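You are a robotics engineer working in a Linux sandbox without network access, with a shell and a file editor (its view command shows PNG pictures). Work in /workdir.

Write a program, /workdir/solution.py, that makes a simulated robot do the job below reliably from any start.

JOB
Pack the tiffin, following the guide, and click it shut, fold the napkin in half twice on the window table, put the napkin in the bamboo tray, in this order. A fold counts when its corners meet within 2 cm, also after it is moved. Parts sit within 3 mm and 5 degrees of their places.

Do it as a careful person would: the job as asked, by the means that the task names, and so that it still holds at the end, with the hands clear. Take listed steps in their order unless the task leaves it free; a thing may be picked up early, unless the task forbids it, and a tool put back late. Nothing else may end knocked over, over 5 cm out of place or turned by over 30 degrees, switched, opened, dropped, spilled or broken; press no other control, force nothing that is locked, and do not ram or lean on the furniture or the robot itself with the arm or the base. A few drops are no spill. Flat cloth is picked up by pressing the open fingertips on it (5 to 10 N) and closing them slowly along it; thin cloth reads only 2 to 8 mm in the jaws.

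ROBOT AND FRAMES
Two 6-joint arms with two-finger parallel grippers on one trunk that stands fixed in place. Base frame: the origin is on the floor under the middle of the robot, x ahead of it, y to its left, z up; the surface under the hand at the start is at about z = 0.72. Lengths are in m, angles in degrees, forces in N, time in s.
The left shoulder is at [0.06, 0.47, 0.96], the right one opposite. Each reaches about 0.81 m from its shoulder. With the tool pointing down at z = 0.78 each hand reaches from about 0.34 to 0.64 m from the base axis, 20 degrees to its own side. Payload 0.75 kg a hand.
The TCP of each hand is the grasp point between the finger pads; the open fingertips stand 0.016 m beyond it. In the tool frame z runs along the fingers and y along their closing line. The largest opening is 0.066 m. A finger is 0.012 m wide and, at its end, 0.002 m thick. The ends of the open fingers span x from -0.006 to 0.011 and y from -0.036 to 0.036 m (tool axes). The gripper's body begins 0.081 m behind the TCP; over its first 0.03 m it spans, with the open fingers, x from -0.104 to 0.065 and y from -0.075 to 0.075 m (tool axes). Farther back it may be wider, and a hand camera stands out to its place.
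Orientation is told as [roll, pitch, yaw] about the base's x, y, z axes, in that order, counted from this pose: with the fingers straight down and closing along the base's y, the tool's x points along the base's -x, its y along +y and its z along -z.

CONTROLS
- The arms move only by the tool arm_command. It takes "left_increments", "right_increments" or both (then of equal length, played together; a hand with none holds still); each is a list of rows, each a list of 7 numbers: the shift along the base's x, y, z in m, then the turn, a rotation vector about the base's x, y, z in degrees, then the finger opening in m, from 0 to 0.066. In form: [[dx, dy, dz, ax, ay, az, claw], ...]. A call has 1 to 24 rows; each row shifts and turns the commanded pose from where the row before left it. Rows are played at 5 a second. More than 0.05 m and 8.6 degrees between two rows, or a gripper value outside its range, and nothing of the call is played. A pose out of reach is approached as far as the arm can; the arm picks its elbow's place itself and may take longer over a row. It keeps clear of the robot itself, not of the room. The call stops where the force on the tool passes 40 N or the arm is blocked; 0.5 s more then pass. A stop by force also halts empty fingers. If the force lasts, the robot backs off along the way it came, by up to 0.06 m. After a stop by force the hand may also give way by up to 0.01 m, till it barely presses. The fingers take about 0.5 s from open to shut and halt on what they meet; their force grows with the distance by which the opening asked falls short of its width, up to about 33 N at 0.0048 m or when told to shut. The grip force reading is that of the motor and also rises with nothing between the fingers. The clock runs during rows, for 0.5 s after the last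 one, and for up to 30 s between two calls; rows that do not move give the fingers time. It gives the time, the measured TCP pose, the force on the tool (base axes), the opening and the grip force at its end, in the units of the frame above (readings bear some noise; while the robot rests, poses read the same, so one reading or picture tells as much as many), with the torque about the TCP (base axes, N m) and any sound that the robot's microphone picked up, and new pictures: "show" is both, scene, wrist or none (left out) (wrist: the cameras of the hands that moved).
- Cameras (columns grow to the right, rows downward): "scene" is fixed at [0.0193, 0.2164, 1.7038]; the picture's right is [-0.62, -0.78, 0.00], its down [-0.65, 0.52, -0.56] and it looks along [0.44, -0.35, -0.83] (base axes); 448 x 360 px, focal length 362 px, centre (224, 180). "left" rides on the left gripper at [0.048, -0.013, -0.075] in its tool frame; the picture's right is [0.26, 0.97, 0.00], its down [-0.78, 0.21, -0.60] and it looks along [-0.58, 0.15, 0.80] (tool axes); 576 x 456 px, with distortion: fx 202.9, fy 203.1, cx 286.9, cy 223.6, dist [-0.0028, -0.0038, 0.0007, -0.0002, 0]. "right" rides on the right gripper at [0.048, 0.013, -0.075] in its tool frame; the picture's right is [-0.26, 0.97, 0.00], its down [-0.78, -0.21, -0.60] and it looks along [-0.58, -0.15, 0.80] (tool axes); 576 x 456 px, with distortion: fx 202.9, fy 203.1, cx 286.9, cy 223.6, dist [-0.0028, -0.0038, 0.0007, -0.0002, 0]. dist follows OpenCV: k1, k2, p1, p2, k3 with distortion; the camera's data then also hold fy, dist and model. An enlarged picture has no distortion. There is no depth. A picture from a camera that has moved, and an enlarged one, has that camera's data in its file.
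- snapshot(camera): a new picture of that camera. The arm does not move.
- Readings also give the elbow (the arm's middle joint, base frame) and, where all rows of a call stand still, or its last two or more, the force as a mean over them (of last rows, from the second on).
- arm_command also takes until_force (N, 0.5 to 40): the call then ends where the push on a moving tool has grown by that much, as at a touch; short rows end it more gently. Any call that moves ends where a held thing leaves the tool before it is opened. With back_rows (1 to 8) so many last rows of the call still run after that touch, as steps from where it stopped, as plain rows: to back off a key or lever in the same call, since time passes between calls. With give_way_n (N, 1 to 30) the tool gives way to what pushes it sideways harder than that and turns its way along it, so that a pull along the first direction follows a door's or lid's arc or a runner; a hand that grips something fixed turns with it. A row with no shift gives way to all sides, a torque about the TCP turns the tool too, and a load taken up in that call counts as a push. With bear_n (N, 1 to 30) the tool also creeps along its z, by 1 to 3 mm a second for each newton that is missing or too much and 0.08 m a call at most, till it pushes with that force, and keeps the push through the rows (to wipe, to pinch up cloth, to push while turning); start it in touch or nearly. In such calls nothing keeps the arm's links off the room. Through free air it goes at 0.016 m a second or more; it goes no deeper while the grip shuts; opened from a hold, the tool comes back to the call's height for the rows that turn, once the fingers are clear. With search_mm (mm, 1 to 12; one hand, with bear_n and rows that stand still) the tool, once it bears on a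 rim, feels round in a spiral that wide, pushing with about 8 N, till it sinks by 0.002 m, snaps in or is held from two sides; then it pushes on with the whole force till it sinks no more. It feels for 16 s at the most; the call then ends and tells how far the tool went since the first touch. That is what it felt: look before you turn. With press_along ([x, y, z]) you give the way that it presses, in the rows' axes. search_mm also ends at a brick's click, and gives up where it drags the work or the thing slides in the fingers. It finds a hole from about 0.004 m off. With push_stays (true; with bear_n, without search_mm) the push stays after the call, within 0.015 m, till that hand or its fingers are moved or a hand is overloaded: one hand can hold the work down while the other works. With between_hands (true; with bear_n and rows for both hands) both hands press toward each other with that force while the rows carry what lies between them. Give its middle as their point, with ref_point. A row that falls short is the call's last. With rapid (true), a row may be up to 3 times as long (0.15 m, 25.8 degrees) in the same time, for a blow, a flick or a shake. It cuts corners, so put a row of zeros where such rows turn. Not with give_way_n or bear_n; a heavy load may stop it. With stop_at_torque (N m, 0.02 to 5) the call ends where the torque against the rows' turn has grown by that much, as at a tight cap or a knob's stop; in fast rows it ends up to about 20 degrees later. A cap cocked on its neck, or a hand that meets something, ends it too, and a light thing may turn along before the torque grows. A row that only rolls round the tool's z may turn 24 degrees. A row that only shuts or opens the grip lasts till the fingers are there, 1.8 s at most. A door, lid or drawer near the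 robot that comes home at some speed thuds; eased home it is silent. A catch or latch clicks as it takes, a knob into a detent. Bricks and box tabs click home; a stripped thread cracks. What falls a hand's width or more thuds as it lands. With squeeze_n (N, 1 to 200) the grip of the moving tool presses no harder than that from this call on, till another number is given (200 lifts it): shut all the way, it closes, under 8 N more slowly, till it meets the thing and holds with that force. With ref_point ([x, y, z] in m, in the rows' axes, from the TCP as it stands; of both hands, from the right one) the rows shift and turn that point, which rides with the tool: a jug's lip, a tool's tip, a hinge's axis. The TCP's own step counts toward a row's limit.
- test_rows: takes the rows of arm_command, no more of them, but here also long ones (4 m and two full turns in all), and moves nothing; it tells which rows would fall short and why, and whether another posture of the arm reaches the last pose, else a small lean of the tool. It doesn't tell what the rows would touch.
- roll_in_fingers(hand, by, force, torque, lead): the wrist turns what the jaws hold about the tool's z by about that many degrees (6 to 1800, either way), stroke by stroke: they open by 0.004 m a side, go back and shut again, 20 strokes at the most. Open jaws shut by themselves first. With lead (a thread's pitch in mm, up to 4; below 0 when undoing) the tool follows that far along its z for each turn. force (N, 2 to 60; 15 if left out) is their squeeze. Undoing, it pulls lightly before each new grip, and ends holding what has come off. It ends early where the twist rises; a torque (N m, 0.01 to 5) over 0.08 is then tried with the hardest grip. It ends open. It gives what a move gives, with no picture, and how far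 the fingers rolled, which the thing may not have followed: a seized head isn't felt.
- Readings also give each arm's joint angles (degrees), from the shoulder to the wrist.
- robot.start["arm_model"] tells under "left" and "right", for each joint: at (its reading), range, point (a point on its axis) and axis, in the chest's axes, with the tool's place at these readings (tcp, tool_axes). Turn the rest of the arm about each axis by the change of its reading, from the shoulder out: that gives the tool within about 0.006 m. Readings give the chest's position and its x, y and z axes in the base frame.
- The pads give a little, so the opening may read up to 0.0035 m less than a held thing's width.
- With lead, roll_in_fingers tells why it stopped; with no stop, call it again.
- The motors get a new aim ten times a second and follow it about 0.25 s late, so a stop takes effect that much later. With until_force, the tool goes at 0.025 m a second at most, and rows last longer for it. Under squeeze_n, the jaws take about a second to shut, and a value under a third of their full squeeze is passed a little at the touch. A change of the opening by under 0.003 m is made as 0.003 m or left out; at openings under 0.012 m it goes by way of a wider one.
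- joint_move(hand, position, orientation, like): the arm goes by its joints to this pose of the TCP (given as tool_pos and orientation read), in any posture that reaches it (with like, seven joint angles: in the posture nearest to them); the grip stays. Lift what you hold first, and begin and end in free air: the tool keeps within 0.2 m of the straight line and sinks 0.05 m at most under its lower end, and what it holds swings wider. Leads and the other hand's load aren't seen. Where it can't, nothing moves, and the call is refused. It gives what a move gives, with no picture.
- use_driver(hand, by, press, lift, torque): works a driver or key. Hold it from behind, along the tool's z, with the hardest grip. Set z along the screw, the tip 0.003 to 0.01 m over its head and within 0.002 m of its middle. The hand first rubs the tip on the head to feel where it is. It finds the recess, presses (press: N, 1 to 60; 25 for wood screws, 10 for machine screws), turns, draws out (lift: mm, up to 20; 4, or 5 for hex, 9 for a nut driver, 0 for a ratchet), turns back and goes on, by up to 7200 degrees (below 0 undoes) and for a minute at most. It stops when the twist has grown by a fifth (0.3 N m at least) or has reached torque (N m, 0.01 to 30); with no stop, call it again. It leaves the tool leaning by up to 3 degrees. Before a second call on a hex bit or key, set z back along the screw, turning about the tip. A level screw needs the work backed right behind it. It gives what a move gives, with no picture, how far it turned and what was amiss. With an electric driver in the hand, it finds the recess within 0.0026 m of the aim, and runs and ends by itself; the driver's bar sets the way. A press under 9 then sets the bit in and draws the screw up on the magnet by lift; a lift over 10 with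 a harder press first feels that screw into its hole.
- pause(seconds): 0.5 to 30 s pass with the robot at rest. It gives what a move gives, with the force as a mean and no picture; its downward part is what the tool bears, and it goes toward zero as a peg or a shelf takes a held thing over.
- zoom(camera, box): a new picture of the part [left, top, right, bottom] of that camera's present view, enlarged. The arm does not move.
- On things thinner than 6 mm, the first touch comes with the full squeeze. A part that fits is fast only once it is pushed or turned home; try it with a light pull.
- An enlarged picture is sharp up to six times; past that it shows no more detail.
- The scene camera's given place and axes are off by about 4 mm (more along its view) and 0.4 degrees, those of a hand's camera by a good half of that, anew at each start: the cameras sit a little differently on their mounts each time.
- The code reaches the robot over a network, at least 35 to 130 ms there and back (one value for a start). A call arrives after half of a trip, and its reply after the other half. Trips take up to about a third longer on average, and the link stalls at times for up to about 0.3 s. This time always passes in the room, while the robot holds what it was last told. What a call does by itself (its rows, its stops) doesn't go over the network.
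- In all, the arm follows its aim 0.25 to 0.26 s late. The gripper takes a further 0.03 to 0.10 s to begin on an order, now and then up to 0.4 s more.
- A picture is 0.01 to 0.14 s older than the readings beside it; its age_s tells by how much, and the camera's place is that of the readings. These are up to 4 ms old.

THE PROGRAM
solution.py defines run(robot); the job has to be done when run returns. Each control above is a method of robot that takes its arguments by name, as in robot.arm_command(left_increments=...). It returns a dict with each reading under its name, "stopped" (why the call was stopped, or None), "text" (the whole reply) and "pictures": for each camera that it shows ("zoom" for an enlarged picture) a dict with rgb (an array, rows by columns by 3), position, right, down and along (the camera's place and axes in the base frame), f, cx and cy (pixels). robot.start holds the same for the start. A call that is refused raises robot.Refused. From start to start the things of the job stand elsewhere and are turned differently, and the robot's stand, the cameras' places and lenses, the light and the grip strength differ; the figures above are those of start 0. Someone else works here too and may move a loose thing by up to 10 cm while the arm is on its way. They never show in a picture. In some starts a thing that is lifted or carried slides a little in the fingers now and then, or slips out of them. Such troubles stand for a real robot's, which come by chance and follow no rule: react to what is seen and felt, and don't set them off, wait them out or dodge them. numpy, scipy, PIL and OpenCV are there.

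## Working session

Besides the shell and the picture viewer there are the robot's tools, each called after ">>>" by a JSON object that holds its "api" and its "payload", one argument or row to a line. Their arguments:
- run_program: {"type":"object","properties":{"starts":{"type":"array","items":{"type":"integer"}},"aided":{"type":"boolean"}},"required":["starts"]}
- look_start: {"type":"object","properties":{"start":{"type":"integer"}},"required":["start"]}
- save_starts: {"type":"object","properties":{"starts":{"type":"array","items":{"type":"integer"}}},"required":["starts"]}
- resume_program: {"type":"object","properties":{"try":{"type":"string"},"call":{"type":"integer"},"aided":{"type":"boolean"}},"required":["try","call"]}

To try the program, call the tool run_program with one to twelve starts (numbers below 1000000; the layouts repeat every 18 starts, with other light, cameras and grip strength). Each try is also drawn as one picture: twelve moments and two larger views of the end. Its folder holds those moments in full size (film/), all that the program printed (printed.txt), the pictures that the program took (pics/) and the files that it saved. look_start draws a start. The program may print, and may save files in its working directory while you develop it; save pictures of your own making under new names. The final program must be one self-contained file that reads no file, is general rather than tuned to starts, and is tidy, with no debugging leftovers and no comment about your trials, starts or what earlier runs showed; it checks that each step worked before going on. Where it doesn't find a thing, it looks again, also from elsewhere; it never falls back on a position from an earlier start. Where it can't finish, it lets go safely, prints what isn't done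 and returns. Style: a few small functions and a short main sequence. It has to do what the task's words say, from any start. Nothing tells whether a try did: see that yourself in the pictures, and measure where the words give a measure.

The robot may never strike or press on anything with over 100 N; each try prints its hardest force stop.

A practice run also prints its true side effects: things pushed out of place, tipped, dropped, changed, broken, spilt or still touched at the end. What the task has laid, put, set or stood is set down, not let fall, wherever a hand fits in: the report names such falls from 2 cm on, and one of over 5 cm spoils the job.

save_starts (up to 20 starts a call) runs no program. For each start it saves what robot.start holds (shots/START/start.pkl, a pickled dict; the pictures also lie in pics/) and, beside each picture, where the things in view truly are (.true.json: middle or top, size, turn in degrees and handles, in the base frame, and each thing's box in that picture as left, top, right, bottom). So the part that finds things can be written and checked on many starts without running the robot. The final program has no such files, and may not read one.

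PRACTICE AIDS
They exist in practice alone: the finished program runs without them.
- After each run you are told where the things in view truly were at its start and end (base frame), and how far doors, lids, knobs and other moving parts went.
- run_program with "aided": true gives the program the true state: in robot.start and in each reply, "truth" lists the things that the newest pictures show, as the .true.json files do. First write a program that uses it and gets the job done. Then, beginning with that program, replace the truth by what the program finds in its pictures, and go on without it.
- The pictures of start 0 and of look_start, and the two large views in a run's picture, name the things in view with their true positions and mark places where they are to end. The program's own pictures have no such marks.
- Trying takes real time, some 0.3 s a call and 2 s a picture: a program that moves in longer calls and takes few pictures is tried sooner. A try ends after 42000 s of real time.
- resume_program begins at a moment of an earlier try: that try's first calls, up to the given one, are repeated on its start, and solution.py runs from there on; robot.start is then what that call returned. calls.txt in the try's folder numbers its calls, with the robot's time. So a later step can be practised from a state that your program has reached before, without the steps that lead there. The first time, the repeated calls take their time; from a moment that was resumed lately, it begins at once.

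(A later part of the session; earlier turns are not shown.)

```bash
cd /workdir && sed -i "s/'left joints allow','right joints allow'))/'left joints allow','right joints allow','stops so far'))/" t_common.py; for s in 0 2 3 14; do grep -v "stops so far: [0-9], the hardest at [0-9]* N'\]" runs/025_start$s/printed.txt | cut -c1-190 | grep -v "^right"; done; cat > a.py <<'E'
exec(open('off.py').read())
for s in (0,14):
    d=load(f'runs/025_start{s}/state.pkl',s); LOG=pickle.load(open(f'runs/025_start{s}/joints.pkl','rb'))
    for side,A in (('left',d.L),('right',d.R)):
        print(s,side)
        for e in LOG:
            if e['side']!=side: continue
            if e['stop']: print('STOP',e['F']); break
            p,r,J=A.forward(e['q']); tau=J.T@np.r_[e['F'],e['M']]
            if s==0 or e['tag']=='press': print(e['tag'],np.degrees(e['aim']-e['q']).round(2),tau.round(2),e['F'],((A.forward(e['aim'])[0]-p)*1e3).round(1))
E
python3 a.py | head -120
```

```text
calib [-1.159 -0.006 -0.312  2.517  1.701  1.283] [-2.824  0.1    2.243 -2.997 -0.201  0.487] 273 0.2808550594299779
calibL [ 0.3   -1.077  2.248 -1.447 -1.619  1.857] [ 3.524  0.957 -1.253  0.685  2.108  0.516] 163 0.3001334003602088
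left 90 18 [[3.64, 725.91], [1.69, 724.98], [-0.09, 724.08], [-1.86, 723.82], [-3.88, 724.95], [-5.63, 726.13]] tip [306.  80. 726.] [ 0.7  3.4 24.4]
  !! t=61.2 ['stops so far: 1, the hardest at 53 N', 'stopped in row 2 (left hand): the force on the tool passed its limit at 53 N (the readings are from after the stop); the commanded pose 
left 0 0 [[3.62, 723.87], [1.56, 722.4], [-0.21, 721.94], [-2.04, 722.51], [-4.2, 724.01], [-6.3, 725.1]] tip [399.  54. 725.] [ 2.  -1.4  9.8]
calib [ 0.061 -0.157 -0.189 -0.135 -0.459 -1.823] [-0.028  0.772  1.599  3.881  4.691 -1.578] 273 0.23387232823479995
calibL [-0.568 -0.433  0.689  0.403  1.486  1.125] [-0.992  0.234 -0.307 -0.193 -0.166 -0.539] 217 0.3119058059961465
left 90 18 [[3.57, 724.97], [1.81, 724.05], [-0.08, 723.01], [-2.02, 722.7], [-4.06, 723.59], [-5.92, 724.92]] tip [359.  79. 725.] [-1.   3.6 25.5]
  !! t=58.2 ['stops so far: 1, the hardest at 45 N', 'stopped in row 2 (left hand): the force on the tool passed its limit at 45 N (the readings are from after the stop); the commanded pose 
left 0 0 [[3.6, 725.73], [2.09, 721.98], [0.17, 721.01], [-2.08, 722.12], [-4.03, 723.16], [-6.17, 724.49]] tip [452.  57. 724.] [ 8.1 -6.7  5.5]
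  !! t=103.5 ['stops so far: 2, the hardest at 45 N', 'stopped in row 5 (right hand): the force on the tool passed its limit at 40 N (the readings are from after the stop); the commanded pos
calib [-0.453 -0.137  0.021  0.951 -1.018  1.785] [-0.104 -0.233  0.785 -1.619  3.473  2.168] 282 0.2531031115612813
calibL [ 0.056 -0.149  0.648 -1.319 -0.806 -1.191] [-2.381  3.058  3.269  1.122  0.575 -0.518] 123 0.29955102908688547
left 90 18 [[3.87, 724.48], [1.67, 723.39], [-0.13, 722.22], [-1.6, 722.47], [-3.51, 723.65], [-5.23, 724.6]] tip [313.  81. 725.] [ 2.4  1.5 21.6]
  !! t=57.8 ['stops so far: 1, the hardest at 57 N', 'stopped in row 2 (left hand): the force on the tool passed its limit at 57 N (the readings are from after the stop); the commanded pose 
left 0 0 [[3.5, 724.89], [1.9, 721.56], [-0.2, 720.71], [-2.29, 721.9], [-3.98, 722.75], [-6.32, 723.97]] tip [406.  57. 724.] [ 6.9 -8.3  7.2]
calib [ 0.225 -0.348  0.189 -0.606 -1.953 -1.762] [-1.286 -1.754  0.656 -5.484 -0.202  1.196] 273 0.2908155944254659
calibL [-1.682 -0.504  1.098  2.348  1.34   0.273] [-0.031  2.7    1.868  1.945  0.353 -1.191] 212 0.2602349289664271
  !! t=53.4 ['stops so far: 1, the hardest at 40 N', 'stopped in row 5 (left hand): the force on the tool passed its limit at 40 N (the readings are from after the stop); the commanded pose 
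left 90 18 [[4.79, 724.72], [2.95, 723.63], [0.93, 722.49], [-1.01, 721.46], [-2.81, 722.51], [-4.73, 723.59]] tip [354.  91. 724.] [ 2.7 -5.2  0.9]
  !! t=60.4 ['stops so far: 2, the hardest at 46 N', 'stopped in row 2 (left hand): the force on the tool passed its limit at 46 N (the readings are from after the stop); the commanded pose 
left 0 0 [[3.56, 727.24], [1.82, 721.42], [-0.09, 720.25], [-1.94, 721.08], [-3.81, 722.21], [-5.81, 723.32]] tip [458.  56. 723.] [ 10.8 -10.1   5.2]
  !! t=110.9 ['stops so far: 3, the hardest at 46 N', 'stopped in row 2 (right hand): the force on the tool passed its limit at 40 N (the readings are from after the stop); the commanded pos
  !! t=139.3 ['stops so far: 4, the hardest at 46 N', 'stopped in row 2 (right hand): the force on the tool passed its limit at 41 N (the readings are from after the stop); the commanded pos
0 left
free [ 0.17 -0.34  0.95 -0.4  -0.87  0.2 ] [ 0.16 -0.35 -3.2   0.01 -1.79 -0.  ] [6.4, -7.8, 1.4] [-1.1  1.6 -2.6]
free [ 0.44 -1.07  2.84 -1.27 -3.03 -0.01] [-0.19  1.84  4.12 -0.11  3.27 -0.02] [-9.4, 14.9, -3.8] [ 0.9 -0.9 -4.8]
free [ 0.46 -2.06  4.55 -0.92 -4.97  0.22] [ 0.04  1.67  3.98 -0.06  3.61  0.01] [-12.3, 12.5, -0.6] [ 0.9 -2.9 -3.3]
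free [ 0.42 -1.15  0.13 -1.67 -0.84  1.2 ] [ 0.56  0.8  -0.88  0.14 -1.15 -0.02] [2.5, -7.0, -1.6] [ 2.3 -2.7 12.4]
free [ 0.01 -1.01  0.01 -0.19 -0.    0.14] [ 0.31  2.67  2.    0.08  0.48 -0.01] [-2.3, 2.9, -5.3] [0.5 0.3 9.7]
free [ 0.39 -1.56  0.91 -0.83 -0.2  -0.43] [-0.73 -1.51 -4.58 -0.16 -4.16  0.08] [12.8, -16.3, 3.0] [-2.1  1.6  9.3]
free [ 0.53 -0.42  0.35 -0.73 -0.19  1.21] [ 0.06  0.15 -2.62  0.13 -1.63  0.01] [6.0, -7.0, -1.1] [-1.6  0.1  1. ]
free [-0.38  0.84  0.05  3.07 -1.53 -2.85] [ 0.29  0.45  2.77 -0.26  1.64 -0.09] [-4.7, 6.6, 1.4] [ 0.7 -5.1 -4.3]
free [-0.79  1.62 -0.74  4.15 -0.62 -4.57] [ 0.96 -0.36  2.02 -0.11  1.5  -0.07] [-5.0, 4.7, 4.2] [ 4.4 -3.8 -6.9]
free [-0.82  1.62 -0.1   3.45 -0.02 -3.99] [ 0.27 -1.59 -1.39  0.17 -0.45 -0.06] [0.3, -1.7, 2.4] [ -0.1   1.9 -10. ]
free [-0.66  1.46 -0.8   3.35 -0.24 -3.68] [ 0.63  0.45  2.6  -0.13  1.19  0.06] [-5.6, 5.6, 2.1] [ 3.3 -3.4 -6. ]
press [-0.65  3.57 -0.7   3.39 -0.07 -3.76] [ 0.47 -8.99 -1.03  0.07  1.36 -0.15] [-6.9, 9.0, 24.8] [ -2.9   4.6 -23.4]
press [-0.61  2.92  0.27  3.61 -0.19 -4.02] [-0.24 -9.56 -5.02  0.43 -0.77 -0.11] [0.5, 0.0, 20.2] [ -5.7   8.1 -22.2]
press [-0.62  2.73  0.42  4.39 -0.33 -4.61] [-0.68 -8.65 -4.93  0.32 -1.07 -0.08] [1.9, -0.4, 17.7] [ -5.7   7.9 -21.1]
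press [-0.46  2.67  0.38  4.64 -0.42 -5.75] [-0.64 -8.79 -4.36  0.61 -0.05  0.12] [1.7, 0.7, 20.1] [ -6.1   7.  -20.6]
press [-0.52  2.9   0.17  5.8  -0.32 -7.58] [-0.38 -8.4  -4.07  0.6   0.01  0.16] [1.1, 0.6, 19.6] [ -5.8   6.4 -21.4]
press [-0.47  3.02  0.2   6.87 -0.62 -8.62] [-0.9  -9.93 -4.04  0.51  0.08  0.19] [0.7, 3.4, 24.4] [ -5.9   6.3 -22.4]
STOP [-1.3, 1.7, 2.7]
0 right
free [-0.24  0.92 -1.87  0.61  0.93  0.16] [0.36 0.82 2.81 0.   1.46 0.01] [-9.4, -2.7, -3.0] [4.6 1.9 2.3]
free [-0.02 -0.15 -0.06 -0.4  -0.01 -0.19] [-0.32  1.01  3.34 -0.    1.78  0.  ] [-11.2, 3.1, -3.7] [-0.3 -1.5  1.5]
free [-0.67 -1.25  0.35  0.73 -0.42 -0.62] [ 0.35 -0.08 -2.93  0.07 -1.7  -0.03] [9.4, -2.9, -0.2] [-0.5 -1.9  6.4]
free [-0.33 -1.03  0.48  0.92 -0.95 -0.71] [ 0.04  0.39 -2.51 -0.03 -1.58 -0.02] [9.4, -1.0, -1.3] [1.2 0.8 3.9]
free [ 0.68 -1.28  0.39 -0.76  0.    0.58] [ 0.09  0.35 -1.99 -0.01 -1.73 -0.06] [7.2, 0.7, -2.8] [-1.6  1.3  5.5]
free [ 0.59 -1.2   0.42 -0.86 -0.24  0.48] [ 0.09  0.31 -1.02  0.1  -1.08  0.01] [3.9, 0.7, -2.3] [-0.9  0.5  4.9]
free [ 0.36  0.11 -0.94 -0.15  0.77  0.62] [-0.    0.54  2.83 -0.09  1.56 -0.04] [-8.2, -3.9, -0.5] [1.3 3.1 3.6]
free [-0.3  -0.02 -0.2  -0.06  0.4  -0.17] [ 0.1  -0.3  -2.41  0.14 -1.7   0.1 ] [6.9, 1.3, -0.3] [-0.2 -1.5  1. ]
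free [-0.53 -0.53  0.15  1.46 -1.12 -1.28] [ 0.42  0.24  2.34 -0.09  1.34 -0.07] [-4.4, -6.2, 1.3] [3.8 2.9 5. ]
free [-0.47 -0.44  0.    1.22 -0.96 -1.09] [ 0.37  0.35  2.5  -0.13  1.35 -0.06] [-4.5, -7.1, 1.1] [4.  3.1 5.1]
free [-0.01 -0.16  0.63  1.08 -1.6  -0.87] [ 0.22 -1.99 -1.71  0.08 -0.41 -0.01] [0.9, 2.5, 3.4] [0.2 1.6 0.3]
free [-0.15 -1.4   0.55  1.32 -1.66 -1.15] [-0.24  0.65 -2.2   0.03 -1.16  0.01] [4.6, 7.7, -4.6] [ 3.6  5.7 11.8]
free [-0.39 -1.76  0.41  1.41 -1.32 -1.6 ] [ 0.01  1.7  -1.14 -0.02 -0.8  -0.04] [3.4, 6.3, -6.1] [ 5.8  5.9 15.3]
free [-0.36 -1.99  0.17  2.48 -1.3  -2.62] [-0.5   3.38  1.95 -0.12  0.31  0.02] [0.4, -1.2, -6.9] [ 5.3  9.  18.7]
free [-0.31 -1.92  0.76  1.65 -1.69 -1.59] [-0.48  1.71 -1.51 -0.04 -0.97 -0.  ] [4.9, 7.2, -6.4] [ 4.8  5.5 15.6]
free [-0.21 -1.89  0.93  1.83 -1.53 -1.97] [-0.11  1.7  -1.26  0.09 -0.98  0.06] [3.5, 6.5, -6.4] [ 2.7  4.6 14.3]
free [-0.26 -1.81  0.63  1.24 -1.18 -1.11] [-0.08  1.02 -2.   -0.06 -1.45 -0.08] [4.0, 7.1, -6.0] [ 4.   4.6 14.5]
press [-0.17  0.42  0.44  1.29 -1.6  -1.67] [ 0.23 -4.65  0.2   0.11  1.17 -0.01] [-3.9, -7.2, 13.8] [ 1.2 -0.  -3.7]
press [-0.4   0.23  0.48  2.92 -1.08 -3.67] [ 0.38 -3.63  0.57  0.1   0.86  0.  ] [-4.6, -7.3, 10.7] [ 0.7 -0.5 -2.4]
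press [-0.3   0.18  0.21  2.41 -0.57 -3.12] [ 0.12 -2.92  0.45  0.08  0.66  0.02] [-3.5, -6.1, 8.5] [ 0.4  0.4 -1.3]
press [-0.23  0.    0.23  2.07 -0.5  -2.3 ] [ 0.51 -1.79  1.15 -0.07  0.79 -0.07] [-4.5, -6.2, 6.3] [0.3 0.9 0.1]
press [-0.17  0.11  0.21  2.12 -0.56 -2.08] [ 0.4  -2.3   1.09 -0.14  0.85 -0.08] [-4.7, -6.9, 7.6] [-0.2  1.4 -0.5]
press [-0.2   0.22  0.14  2.3  -0.53 -2.3 ] [ 0.15 -1.92  1.14 -0.16  0.78 -0.03] [-4.2, -6.7, 6.6] [-0.3  1.7 -1. ]
press [-0.14  1.07  0.54  1.98 -0.8  -1.78] [ 0.16 -8.35 -1.79  0.03  0.74 -0.14] [-4.3, -7.6, 20.2] [ -2.9  -3.3 -10.4]
press [-0.18  2.19  0.47  2.12 -0.76 -1.89] [  0.41 -11.38  -2.76   0.18   0.76  -0.12] [-5.9, -9.3, 26.8] [ -5.   -7.  -20.1]
press [-0.29  0.82  0.85  1.74  0.05 -0.88] [ 0.05 -6.84 -2.93  0.16 -0.59 -0.11] [-1.7, -2.5, 13.6] [ -4.6  -6.8 -10.3]
press [-0.35 -0.38  1.16  2.03 -0.15 -1.37] [-0.31 -3.47 -3.    0.12 -1.3  -0.09] [2.0, 2.8, 4.4] [-2.5 -4.1 -0.7]
press [-0.42 -1.26  0.85  1.99 -0.38 -1.96] [-0.81 -0.78 -2.99  0.12 -1.86  0.01] [5.1, 6.7, -2.8] [1.6 0.7 8.6]
press [-0.45 -2.13  0.88  2.04 -0.62 -2.24] [-0.32  2.24 -1.12  0.05 -1.37  0.04] [3.8, 6.3, -8.2] [ 3.9  3.7 16.2]
press [-0.45 -2.1   0.91  1.83 -0.57 -2.05] [-1.04  1.07 -2.29  0.05 -1.91  0.07] [5.9, 7.4, -6.6] [ 3.6  2.8 15.7]
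free [-0.36 -1.76 -0.23  1.06 -0.65 -0.99] [-0.74  2.73  1.44 -0.32 -0.15  0.04] [1.3, -0.3, -6.0] [ 4.8  5.3 18. ]
free [ 0.    0.41 -2.05 -0.36  1.33 -0.14] [0.17 1.19 3.31 0.13 2.32 0.03] [-7.0, -9.3, 0.3] [3.8 3.3 6.4]
free [ 0.21  0.27 -1.51 -0.67  0.63 -0.12] [-0.54  0.94  2.66 -0.08  1.89  0.05] [-5.3, -8.8, 0.2] [2.9 3.6 5.1]
free [-0.13  0.47 -1.06 -0.09  0.27  0.04] [ 0.17 -1.24 -0.52 -0.02  0.25 -0.03] [0.0, 0.4, 2.7] [3.3 1.9 0.4]
free [ 0.02 -0.75 -1.1  -0.32  0.48  0.49] [-0.17 -0.92 -3.23 -0.05 -2.25 -0.01] [7.7, 10.0, -2.8] [ 5.1  5.5 12.2]
free [ 0.37 -1.29 -1.36 -0.53  0.82  0.57] [-0.35 -0.86 -4.23 -0.02 -3.13 -0.  ] [10.5, 13.4, -4.6] [ 4.1  8.8 18.5]
free [ 0.   -1.36 -1.81 -0.59  0.73  0.62] [ 0.14  2.56  0.77  0.16 -0.55  0.06] [0.6, 1.5, -5.7] [ 8.8  8.9 21.6]
press [ 0.03  0.24 -1.3  -0.56  0.13  0.24] [-0.31  0.54  3.14 -0.1   2.64 -0.  ] [-6.5, -10.0, 4.3] [4.9 4.1 3.7]
press [ 0.09 -0.51 -0.1  -0.45  0.09  0.05] [-0.29 -4.78 -4.84 -0.14 -2.05  0.07] [7.0, 9.0, 4.5] [1.7 1.5 5.4]
press [ 0.17 -0.62  0.02 -0.8  -0.04  0.72] [-0.1  -3.81 -4.45 -0.02 -2.    0.03] [7.0, 9.5, 2.8] [2.  1.6 6. ]
press [ 0.2  -0.21 -0.52 -0.99  0.43  0.69] [-0.03 -4.27 -4.68  0.12 -1.9   0.03] [6.9, 9.6, 3.9] [2.3 1.6 4.6]
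press [ 0.1  -0.22 -0.18 -0.89  0.02  0.83] [ 0.01 -5.15 -4.    0.05 -1.05  0.02] [3.9, 5.6, 7.4] [2.5 0.8 3.2]
press [ 0.08 -0.18  0.06 -0.98 -0.33  1.27] [ 0.65 -5.18 -4.45  0.21 -1.3   0.01] [4.1, 7.9, 7.0] [2.4 0.4 1.9]
press [ 0.04  1.   -0.15 -0.93 -0.22  1.33] [ 0.61 -7.63 -3.27  0.22  0.56 -0.03] [-1.4, 0.0, 15.5] [ 0.6 -2.8 -8.5]
press [ 0.07  2.18 -0.41 -0.95 -0.13  1.54] [  0.54 -11.19  -3.48   0.27   1.7   -0.04] [-4.9, -5.2, 24.6] [ -1.5  -5.6 -18.7]
press [ 0.07  0.98 -0.13 -0.85  0.62  0.81] [-0.37 -7.   -3.21 -0.05 -0.01 -0.  ] [-0.1, -1.4, 13.2] [-1.2 -5.2 -8.8]
press [ 0.05 -0.18  0.08 -0.69  0.77  0.35] [ 0.04 -4.2  -4.74 -0.08 -2.27  0.05] [6.1, 8.7, 3.2] [ 0.1 -2.8  1.3]
press [ 0.04 -0.85 -0.74 -0.58  0.96  0.25] [ 0.33 -1.61 -3.96 -0.09 -2.63 -0.01] [6.8, 10.4, -2.4] [ 3.8  3.  11.7]
press [ 0.05 -1.27 -1.18 -0.57  1.    0.34] [ 0.79  0.38 -3.29  0.03 -2.89 -0.01] [6.7, 11.7, -6.6] [ 5.8  6.3 17.8]
press [ 0.13 -1.52 -1.24 -0.56  0.96  0.43] [ 0.14  1.34 -1.47 -0.06 -1.81 -0.01] [4.6, 6.7, -6.1] [ 5.8  7.7 20.5]
free [ 0.1  -1.77 -1.22 -0.57  0.93  0.21] [-0.16  2.21  0.81  0.05 -0.43 -0.01] [1.1, 0.9, -4.7] [ 4.   4.2 23.6]
14 left
STOP [-3.4, 3.2, 3.8]
14 right
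press [-0.42  0.65 -0.15  1.74 -2.37 -1.29] [-0.   -4.78  2.14 -0.12  2.7  -0.16] [-8.2, -13.5, 16.6] [ 6.5  3.9 -2.5]
press [-0.42  0.7  -0.61  1.35 -1.44 -0.74] [ 0.66 -3.81  3.1  -0.12  2.87 -0.17] [-10.8, -14.8, 14.9] [ 6.5  3.7 -1.8]
press [-0.51  0.59 -0.53  1.65 -1.35 -1.16] [ 1.2  -3.36  3.24 -0.04  3.03 -0.18] [-11.4, -13.9, 14.0] [ 6.5  3.5 -1.1]
press [-0.38  0.38 -0.39  0.98 -1.44 -0.58] [ 0.95 -2.19  3.24 -0.12  2.73 -0.14] [-10.1, -12.5, 10.8] [ 6.6  3.3 -0.2]
press [-0.43  0.48 -0.42  1.14 -1.23 -1.74] [ 0.52 -2.81  2.95 -0.26  2.37  0.02] [-10.5, -13.3, 11.6] [ 6.1  2.8 -1.1]
press [-0.39  0.58 -0.36  1.13 -1.37 -1.75] [ 1.01 -3.75  2.78 -0.17  2.67  0.04] [-12.0, -13.7, 13.9] [ 5.8  2.6 -2.3]
STOP [1.6, 0.3, 2.9]
```

```bash
cd /workdir
cat > t5.py <<'E'
def zoomtip(d,A,tag):
    r=d.robot.zoom(camera=A.side,box=[147,70,447,310]); d.note(r)
    cv2.imwrite('z_%02d_%s.png'%(d.n,tag),r['pictures']['zoom']['rgb'][...,::-1]); d.n+=1
def trial(d,A,name,guess,u,v,yaw,depth=.048,inset=.02,bare=.01,tilts=(4,4),lean=0,force=7,stages=3,corner=True,slide=1.0):
    """guess: corner (or a point of the edge); u inward; v along the edge away from the corner"""
    w=depth+bare; A.opening=w
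    def rot(t): return turn(D(t)*np.cross(u,UP))@hand_pose(yaw,D(lean),bearing(v))
    A.move(*tip_pose(guess+u*depth/2+v*inset+.06*UP,rot(tilts[0])))
    C=Cloth([d.look(A)],guess); k=C.corner(guess,u,v) if corner else guess
    e=C.edge(k+v*inset,u) if corner else k+v*inset; print('---',name,'corner',k,'edge',e); nap(d)
    settle({A:tip_pose(e+u*(depth-w/2)+.014*UP,rot(tilts[0]))})
    press=dict(bear_n=force,press_along=[0,0,-1])
    play({A:[[0]*6+[w]]*8},**press); t=np.degrees(A.rot[:,2]@u); print('   pressed',(A.tip*1e3).round(1),t.round(1),A.force)
    ax=np.cross(u,UP)*(tilts[0]-t); off=A.rot@TIP
    play({A:[[*(off-turn(D(ax))@off),*ax,w],[0]*6+[w]]},**press); print('   levelled',(A.tip*1e3).round(1),np.degrees(A.rot[:,2]@u).round(1),A.force)
    ws=np.linspace(w,0,13); ts=tilts[0]+(tilts[1]-tilts[0])*np.linspace(0,1,13)**2
    pose=[tip_pose(u*(w-x)/2*slide+UP*x/2*np.sin(D(t)),rot(t)) for x,t in zip(ws,ts)]
    rows=[[*(b[0]-a[0]),*np.degrees(turn_between(a[1],b[1])),x] for a,b,x in zip(pose,pose[1:],ws[1:])]
    for part in np.array_split(np.array(rows),stages):
        A.opening=part[-1][6]; play({A:part.tolist()+[[0]*6+[A.opening]]*(3 if A.opening==0 else 0)},**press)
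        print('   w',A.width,'tip',(A.tip*1e3).round(1),'tilt',np.degrees(A.rot[:,2]@u).round(1))
        if stages>1: zoomtip(d,A,name)
    p=A.pos; A.move(p+.035*UP); zoomtip(d,A,name+'_up'); nap(d,'LIFT %.4f'%A.width)
    A.move(p+.004*UP); squeeze([A],u*slide,w,3); A.move(A.pos+.06*UP); d.look(A); nap(d,'after')
def run(robot):
    d=Dev(robot,'/workdir/data/s17.pkl'); L,R=d.L,d.R; L.opening=R.opening=.03; d.n=0
    try:
        R.move(P(.3,-.25,.88),hand_pose(0))
        trial(d,L,'far',P(.507,.085,TABLE_Z),-X,-Y,D(-90),inset=.035,tilts=(2.5,5),lean=12)
        c=corners(d); trial(d,L,'near',P(c[2,0],.108,TABLE_Z),X,-Y,D(-90),inset=.022,tilts=(3,5),lean=8)
        trial(d,L,'top',P(.35,.093,TABLE_Z),X,-Y,D(-90),depth=.066,bare=0,inset=.022,tilts=(.5,.5),lean=0,force=10,corner=False,slide=0)
    finally: d.save()
E
cat t_common.py t5.py > t.py && ./build.sh t.py
```

```text
(no output)
```

>>> {"api": "resume_program", "payload": {
  "try": "017_start0",
  "call": 69,
  "aided": true
}}

```text
start 0: the program ran to its end; ended at 189 s after 63 calls; force stops 0; side effects: none; picture: runs/026_start0/film.png
truly, at the start (base frame, m): yellow rice tin middle [0.53, -0.465, 0.752], turned -90.0 degrees; roti roll middle [0.294, -0.465, 0.739], turned 0.0 degrees; roti roll middle [0.437, -0.562, 0.739], turned -176.0 degrees; roti roll middle [0.414, -0.465, 0.739], turned 0.0 degrees; laddoo sweet middle [0.496, -0.31, 0.747], turned 172.0 degrees; laddoo sweet middle [0.563, -0.206, 0.747], turned -82.0 degrees; laddoo sweet middle [0.587, -0.339, 0.747], turned 156.0 degrees; red tiffin tin middle [0.335, -0.602, 0.752], turned -90.0 degrees; green tiffin tin middle [0.42, -0.728, 0.755], turned -90.0 degrees; tiffin lid middle [0.52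, -0.615, 0.744], turned -90.0 degrees; napkin middle [0.421, 0.065, 0.72], its own corners [[0.334, 0.235, 0.721], [0.253, -0.012, 0.721], [0.502, -0.097, 0.721], [0.582, 0.15, 0.722]], 100% lying open; window table top [0.605, -0.45, 0.72], turned -90.0 degrees; tray top [0.367, -0.292, 0.733], turned -90.0 degrees; blue board middle [0.435, -0.49, 0.724], turned -90.0 degrees; bamboo tray middle [0.367, -0.292, 0.739], turned -90.0 degrees
truly, at the end (base frame, m): yellow rice tin middle [0.53, -0.465, 0.752], turned -90.0 degrees; roti roll middle [0.294, -0.465, 0.739], turned 0.0 degrees; roti roll middle [0.437, -0.562, 0.739], turned -176.0 degrees; roti roll middle [0.414, -0.465, 0.739], turned 0.0 degrees; laddoo sweet middle [0.501, -0.255, 0.747], turned -90.0 degrees; laddoo sweet middle [0.496, -0.31, 0.747], turned 172.0 degrees; laddoo sweet middle [0.563, -0.206, 0.747], turned -82.0 degrees; laddoo sweet middle [0.587, -0.339, 0.747], turned 156.0 degrees; red tiffin tin middle [0.335, -0.602, 0.752], turned -90.0 degrees; green tiffin tin middle [0.42, -0.728, 0.755], turned -90.0 degrees; tiffin lid middle [0.52, -0.615, 0.744], turned -90.0 degrees; napkin middle [0.385, 0.028, 0.723], its own corners [[0.491, 0.1, 0.721], [0.278, 0.094, 0.722], [0.28, 0.098, 0.723], [0.513, 0.07, 0.722]], 49% lying open; window table top [0.605, -0.45, 0.72], turned -90.0 degrees; tray top [0.367, -0.292, 0.733], turned -90.0 degrees; bamboo tray middle [0.367, -0.292, 0.739], turned -90.0 degrees; blue board middle [0.435, -0.49, 0.724], turned -90.0 degrees
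[[500, 81, 725], [247, 95, 721], [248, 101, 721], [505, 67, 722]] 0.734 0.51
   pressed [487.2  49.8 723.1] 1.4 [-8.6  7.3  3.9]
   levelled [489.2  48.6 723.3] 2.2 [-17.6  14.3  12.5]
   w 0.0389 tip [491.   49.4 722.9] tilt 1.2
   w 0.0184 tip [482.2  49.2 723.3] tilt 1.6
   w 0.0025 tip [473.9  47.6 723.4] tilt 2.7
   nap LIFT 0.0025 [[464, 88, 754], [241, 95, 721], [242, 100, 721], [466, 60, 722]] 0.754 0.47
   pressed [(array([0.467, 0.048, 0.723]), array([ -6.4, -11.6]))]
  !! t=139.4 ['left hand out of reach, approached as far as the arm can: row 6 (row 6: joint 2 at its end (1 is at the shoulder); short by 0.001 m and 0.0 degrees)']
   shut [(array([0.48 , 0.042, 0.725]), array([ -6.6, -11.4]), 0.0436)]
   nap after [[495, 84, 731], [245, 98, 721], [247, 104, 721], [489, 60, 721]] 0.74 0.51
--- near corner [0.245 0.111 0.72 ] edge [0.244 0.089 0.72 ]
   nap  [[495, 84, 731], [245, 98, 721], [247, 104, 721], [489, 60, 721]] 0.74 0.51
   pressed [264.   89.1 723.2] 3.0 [-4.4  9.  12.5]
   levelled [264.   89.1 723.3] 3.0 [-3.7  7.9 10.7]
  !! t=151.5 ['stopped in row 4 (left hand): the held thing left the tool; the commanded pose is now the measured one']
   w 0.0371 tip [264.4  86.6 722.7] tilt 2.6
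   w 0.0169 tip [269.8  82.1 722.7] tilt 3.4
   w 0.0043 tip [276.8  80.  723.1] tilt 4.2
   nap LIFT 0.0029 [[490, 89, 728], [276, 97, 759], [278, 97, 749], [489, 66, 721]] 0.772 0.46
   pressed [(array([0.279, 0.078, 0.723]), array([ 4.3, -7.9]))]
  !! t=161.9 ["left hand out of reach, approached as far as the arm can: row 7 (row 7: the arm would meet the robot's body; short by 0.004 m and 0.0 degrees)"]
   shut [(array([0.281, 0.078, 0.725]), array([ 5.9, -9. ]), 0.0493)]
   nap after [[492, 89, 728], [263, 97, 728], [262, 96, 725], [490, 65, 721]] 0.738 0.49
--- top corner [0.35  0.093 0.72 ] edge [0.35  0.071 0.72 ]
   nap  [[492, 89, 728], [263, 97, 728], [262, 96, 725], [490, 65, 721]] 0.738 0.49
   pressed [387.3  65.6 722.9] 1.5 [-6.5  8.8 14.2]
   levelled [387.9  64.6 722.6] 0.7 [-7.1  9.2 13.7]
   w 0.0443 tip [390.3  62.5 722.6] tilt 0.8
   w 0.022 tip [390.9  61.  722.4] tilt 1.1
   w 0.0022 tip [392.1  60.9 722.2] tilt 1.3
   nap LIFT 0.0022 [[451, 112, 725], [275, 106, 723], [276, 107, 723], [478, 93, 722]] 0.752 0.44
   pressed [(array([0.389, 0.064, 0.723]), array([-1. ,  0.6]))]
   shut [(array([0.388, 0.062, 0.723]), array([-1.1,  0.7]), 0.0659)]
   nap after [[491, 100, 721], [278, 94, 722], [280, 98, 723], [513, 70, 722]] 0.743 0.49
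```

```bash
cd /workdir && python3 mont.py 4 390 runs/026_start0/z_*.png
```

```text
(no output)
```

View /workdir/v/a.png

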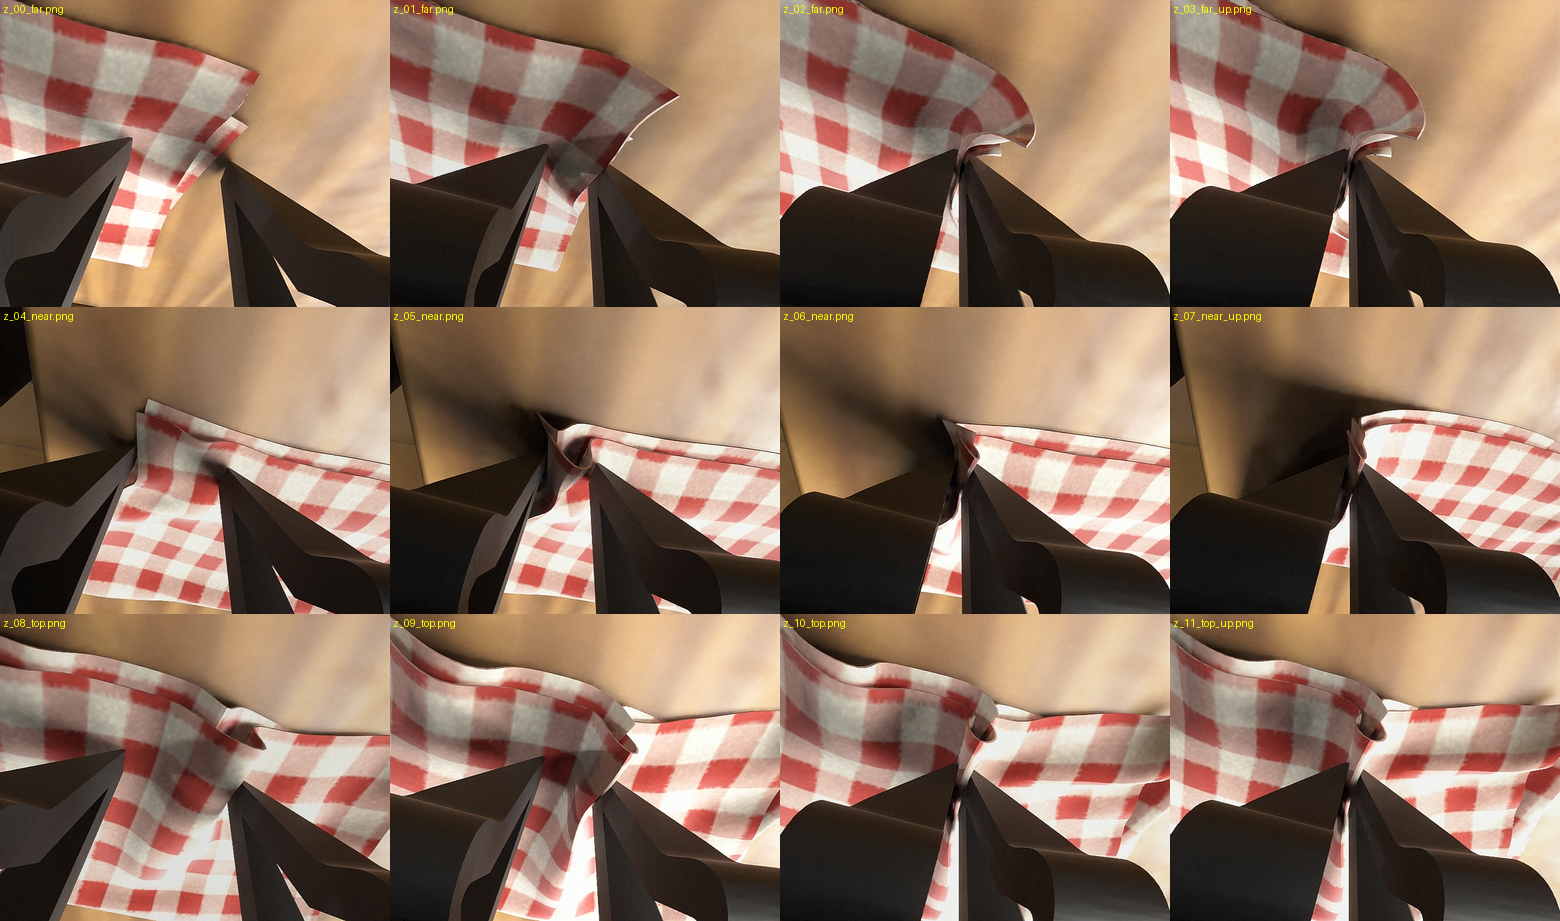

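```bash
cd /workdir
python3 - <<'E'
import json,numpy as np
for s in range(18):
    T=json.load(open(f'shots/{s}/pics/000_scene.true.json'))['things']
    n=[o for o in T if o['name']=='napkin']; b=[o for o in T if o['name']=='blue board'][0]; t=[o for o in T if o['name']=='bamboo tray'][0]
    c=np.array(n[0]['own_corners'])[:,:2]; c=c[np.argsort(c[:,0])]; near=c[:2][np.argsort(-c[:2,1])]
    print(s,'edge %.3f'%(b['centre'][0]-.22),'nearL',near[0],'nearR',near[1],'rR %.3f'%np.hypot(near[1][0]+.02-.06,near[1][1]+.015+.47),'tray',t['centre'][:2],t['yaw'])
E
cat > t7.py <<'E'
def run(robot):
    d=Dev(robot); L,R=d.L,d.R
    L.move(P(.3,.25,.9)); R.move(P(.33,-.25,.9))
    def ok(A,tip,rot,w):
        pos,rot=tip_pose(tip,rot); ps=A.line(pos,rot,step=.2); ps=ps[len(ps)//20::max(1,len(ps)//10)]+ps[-1:]
        p,r=A.pos,A.rot; rows=[]
        for a,b in ps: rows.append([*(a-p),*np.degrees(turn_between(r,b)),w]); p,r=a,b
        return robot.test_rows(**{A.side+'_increments':rows})['text']
    print(ok(R,P(.2,0,.72),hand_pose(D(-90),D(18),D(90)),.058)); print(ok(R,P(.3,0,.72),hand_pose(D(-90),D(18),D(90)),.058))
    for A,yaw,lean,to,z,ys in ((R,-90,18,90,.72,(-.06,-.03,0,.03)),(L,90,18,-90,.72,(.05,.1)),(R,90,0,90,.72,(-.05,0,.05)),(R,90,20,90,.72,(0,.08)),(R,110,0,90,.72,(0,)),(R,70,0,90,.72,(0,)),(L,90,0,90,.72,(.15,.2,.25)),(R,0,10,70,.72,(0,.08)),(R,0,10,70,.85,(0,.08)),(R,-90,18,90,.85,(-.04,))):
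        for y in ys:
            lo,hi=.16,.32
            for _ in range(5):
                x=(lo+hi)/2; t=ok(A,P(x,y,z),turn(D(3)*np.cross(X,UP))@hand_pose(D(yaw),D(lean),D(to)),.058)
                if 'short' in t and 'body' in t: lo=x
                else: hi=x
            print(A.side,yaw,lean,'z',z,'y',y,'min x %.3f'%hi)
E
cat t_common.py t7.py > t.py && ./build.sh t.py
```

```text
0 edge 0.215 nearL [0.334 0.235] nearR [ 0.253 -0.012] rR 0.519 tray [0.367, -0.292] -90.0
1 edge 0.263 nearL [0.339 0.326] nearR [0.299 0.069] rR 0.612 tray [0.415, -0.239] -90.0
2 edge 0.259 nearL [0.276 0.224] nearR [ 0.351 -0.025] rR 0.555 tray [0.417, -0.241] -91.0
3 edge 0.215 nearL [0.309 0.237] nearR [ 0.288 -0.022] rR 0.525 tray [0.367, -0.265] -88.0
4 edge 0.213 nearL [0.215 0.247] nearR [ 0.236 -0.013] rR 0.511 tray [0.364, -0.257] -90.0
5 edge 0.215 nearL [0.254 0.249] nearR [ 0.221 -0.009] rR 0.509 tray [0.367, -0.292] -90.0
6 edge 0.215 nearL [0.319 0.235] nearR [ 0.274 -0.021] rR 0.520 tray [0.367, -0.292] -90.0
7 edge 0.210 nearL [0.305 0.267] nearR [0.24  0.015] rR 0.539 tray [0.363, -0.289] -90.0
8 edge 0.215 nearL [0.26  0.229] nearR [ 0.266 -0.031] rR 0.507 tray [0.314, -0.304] -88.0
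9 edge 0.266 nearL [0.348 0.318] nearR [0.282 0.067] rR 0.603 tray [0.419, -0.235] -90.0
10 edge 0.220 nearL [0.295 0.264] nearR [0.307 0.004] rR 0.557 tray [0.367, -0.284] -88.0
11 edge 0.209 nearL [0.308 0.275] nearR [0.289 0.016] rR 0.559 tray [0.373, -0.269] -93.0
12 edge 0.215 nearL [0.261 0.299] nearR [0.253 0.039] rR 0.566 tray [0.367, -0.292] -90.0
13 edge 0.215 nearL [0.337 0.256] nearR [ 0.347 -0.004] rR 0.571 tray [0.367, -0.292] -90.0
14 edge 0.265 nearL [0.357 0.246] nearR [ 0.407 -0.009] rR 0.601 tray [0.417, -0.242] -90.0
15 edge 0.265 nearL [0.379 0.297] nearR [0.364 0.037] rR 0.614 tray [0.41, -0.215] 88.0
16 edge 0.217 nearL [0.311 0.272] nearR [0.281 0.014] rR 0.554 tray [0.37, -0.272] -90.0
17 edge 0.215 nearL [0.226 0.223] nearR [ 0.214 -0.037] rR 0.481 tray [0.367, -0.292] -90.0
```

>>> {"api": "run_program", "payload": {
  "starts": [14],
  "aided": true
}}

```text
start 14: the program ran to its end; ended at 15 s after 109 calls; force stops 0; side effects: none; picture: runs/027_start14/film.png
truly, at the start (base frame, m): yellow rice tin middle [0.58, -0.415, 0.752], turned -90.0 degrees; roti roll middle [0.344, -0.415, 0.739], turned 0.0 degrees; roti roll middle [0.401, -0.389, 0.739], turned -39.0 degrees; roti roll middle [0.464, -0.415, 0.739], turned 0.0 degrees; laddoo sweet middle [0.551, -0.205, 0.747], turned -90.0 degrees; laddoo sweet middle [0.551, -0.28, 0.747], turned -90.0 degrees; laddoo sweet middle [0.622, -0.187, 0.747], turned -172.0 degrees; laddoo sweet middle [0.607, -0.252, 0.747], turned 122.0 degrees; red tiffin tin middle [0.385, -0.552, 0.752], turned -90.0 degrees; green tiffin tin middle [0.47, -0.678, 0.755], turned -90.0 degrees; tiffin lid middle [0.57, -0.565, 0.744], turned -90.0 degrees; napkin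 middle [0.516, 0.141, 0.72], its own corners [[0.357, 0.246, 0.721], [0.407, -0.009, 0.721], [0.666, 0.039, 0.721], [0.615, 0.294, 0.722]], 100% lying open; tray top [0.417, -0.242, 0.733], turned -90.0 degrees; blue board middle [0.485, -0.44, 0.724], turned -90.0 degrees; bamboo tray middle [0.417, -0.242, 0.739], turned -90.0 degrees
truly, at the end (base frame, m): yellow rice tin middle [0.58, -0.415, 0.752], turned -90.0 degrees; roti roll middle [0.344, -0.415, 0.739], turned 0.0 degrees; roti roll middle [0.401, -0.389, 0.739], turned -39.0 degrees; roti roll middle [0.464, -0.415, 0.739], turned 0.0 degrees; laddoo sweet middle [0.551, -0.205, 0.747], turned -90.0 degrees; laddoo sweet middle [0.551, -0.28, 0.747], turned -90.0 degrees; laddoo sweet middle [0.622, -0.187, 0.747], turned -172.0 degrees; laddoo sweet middle [0.607, -0.252, 0.747], turned 122.0 degrees; red tiffin tin middle [0.385, -0.552, 0.752], turned -90.0 degrees; green tiffin tin middle [0.47, -0.678, 0.755], turned -90.0 degrees; tiffin lid middle [0.57, -0.565, 0.744], turned -90.0 degrees; napkin middle [0.516, 0.141, 0.72], its own corners [[0.357, 0.246, 0.721], [0.407, -0.009, 0.721], [0.666, 0.039, 0.721], [0.615, 0.294, 0.722]], 100% lying open; tray top [0.417, -0.242, 0.733], turned -90.0 degrees; bamboo tray middle [0.417, -0.242, 0.739], turned -90.0 degrees; blue board middle [0.485, -0.44, 0.724], turned -90.0 degrees
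right hand would fall short: row 8, 9, 10, 11 (row 8: the arm would meet the robot's body; short by 0.034 m and 10.0 degrees; no clear posture reaches the last pose from here)
every row is in reach
right -90 18 z 0.72 y -0.06 min x 0.255
right -90 18 z 0.72 y -0.03 min x 0.255
right -90 18 z 0.72 y 0 min x 0.255
right -90 18 z 0.72 y 0.03 min x 0.255
left 90 18 z 0.72 y 0.05 min x 0.260
left 90 18 z 0.72 y 0.1 min x 0.260
right 90 0 z 0.72 y -0.05 min x 0.255
right 90 0 z 0.72 y 0 min x 0.255
right 90 0 z 0.72 y 0.05 min x 0.255
right 90 20 z 0.72 y 0 min x 0.255
right 90 20 z 0.72 y 0.08 min x 0.255
right 110 0 z 0.72 y 0 min x 0.260
right 70 0 z 0.72 y 0 min x 0.255
left 90 0 z 0.72 y 0.15 min x 0.260
left 90 0 z 0.72 y 0.2 min x 0.260
left 90 0 z 0.72 y 0.25 min x 0.260
right 0 10 z 0.72 y 0 min x 0.245
right 0 10 z 0.72 y 0.08 min x 0.245
right 0 10 z 0.85 y 0 min x 0.165
right 0 10 z 0.85 y 0.08 min x 0.165
right -90 18 z 0.85 y -0.04 min x 0.165
```

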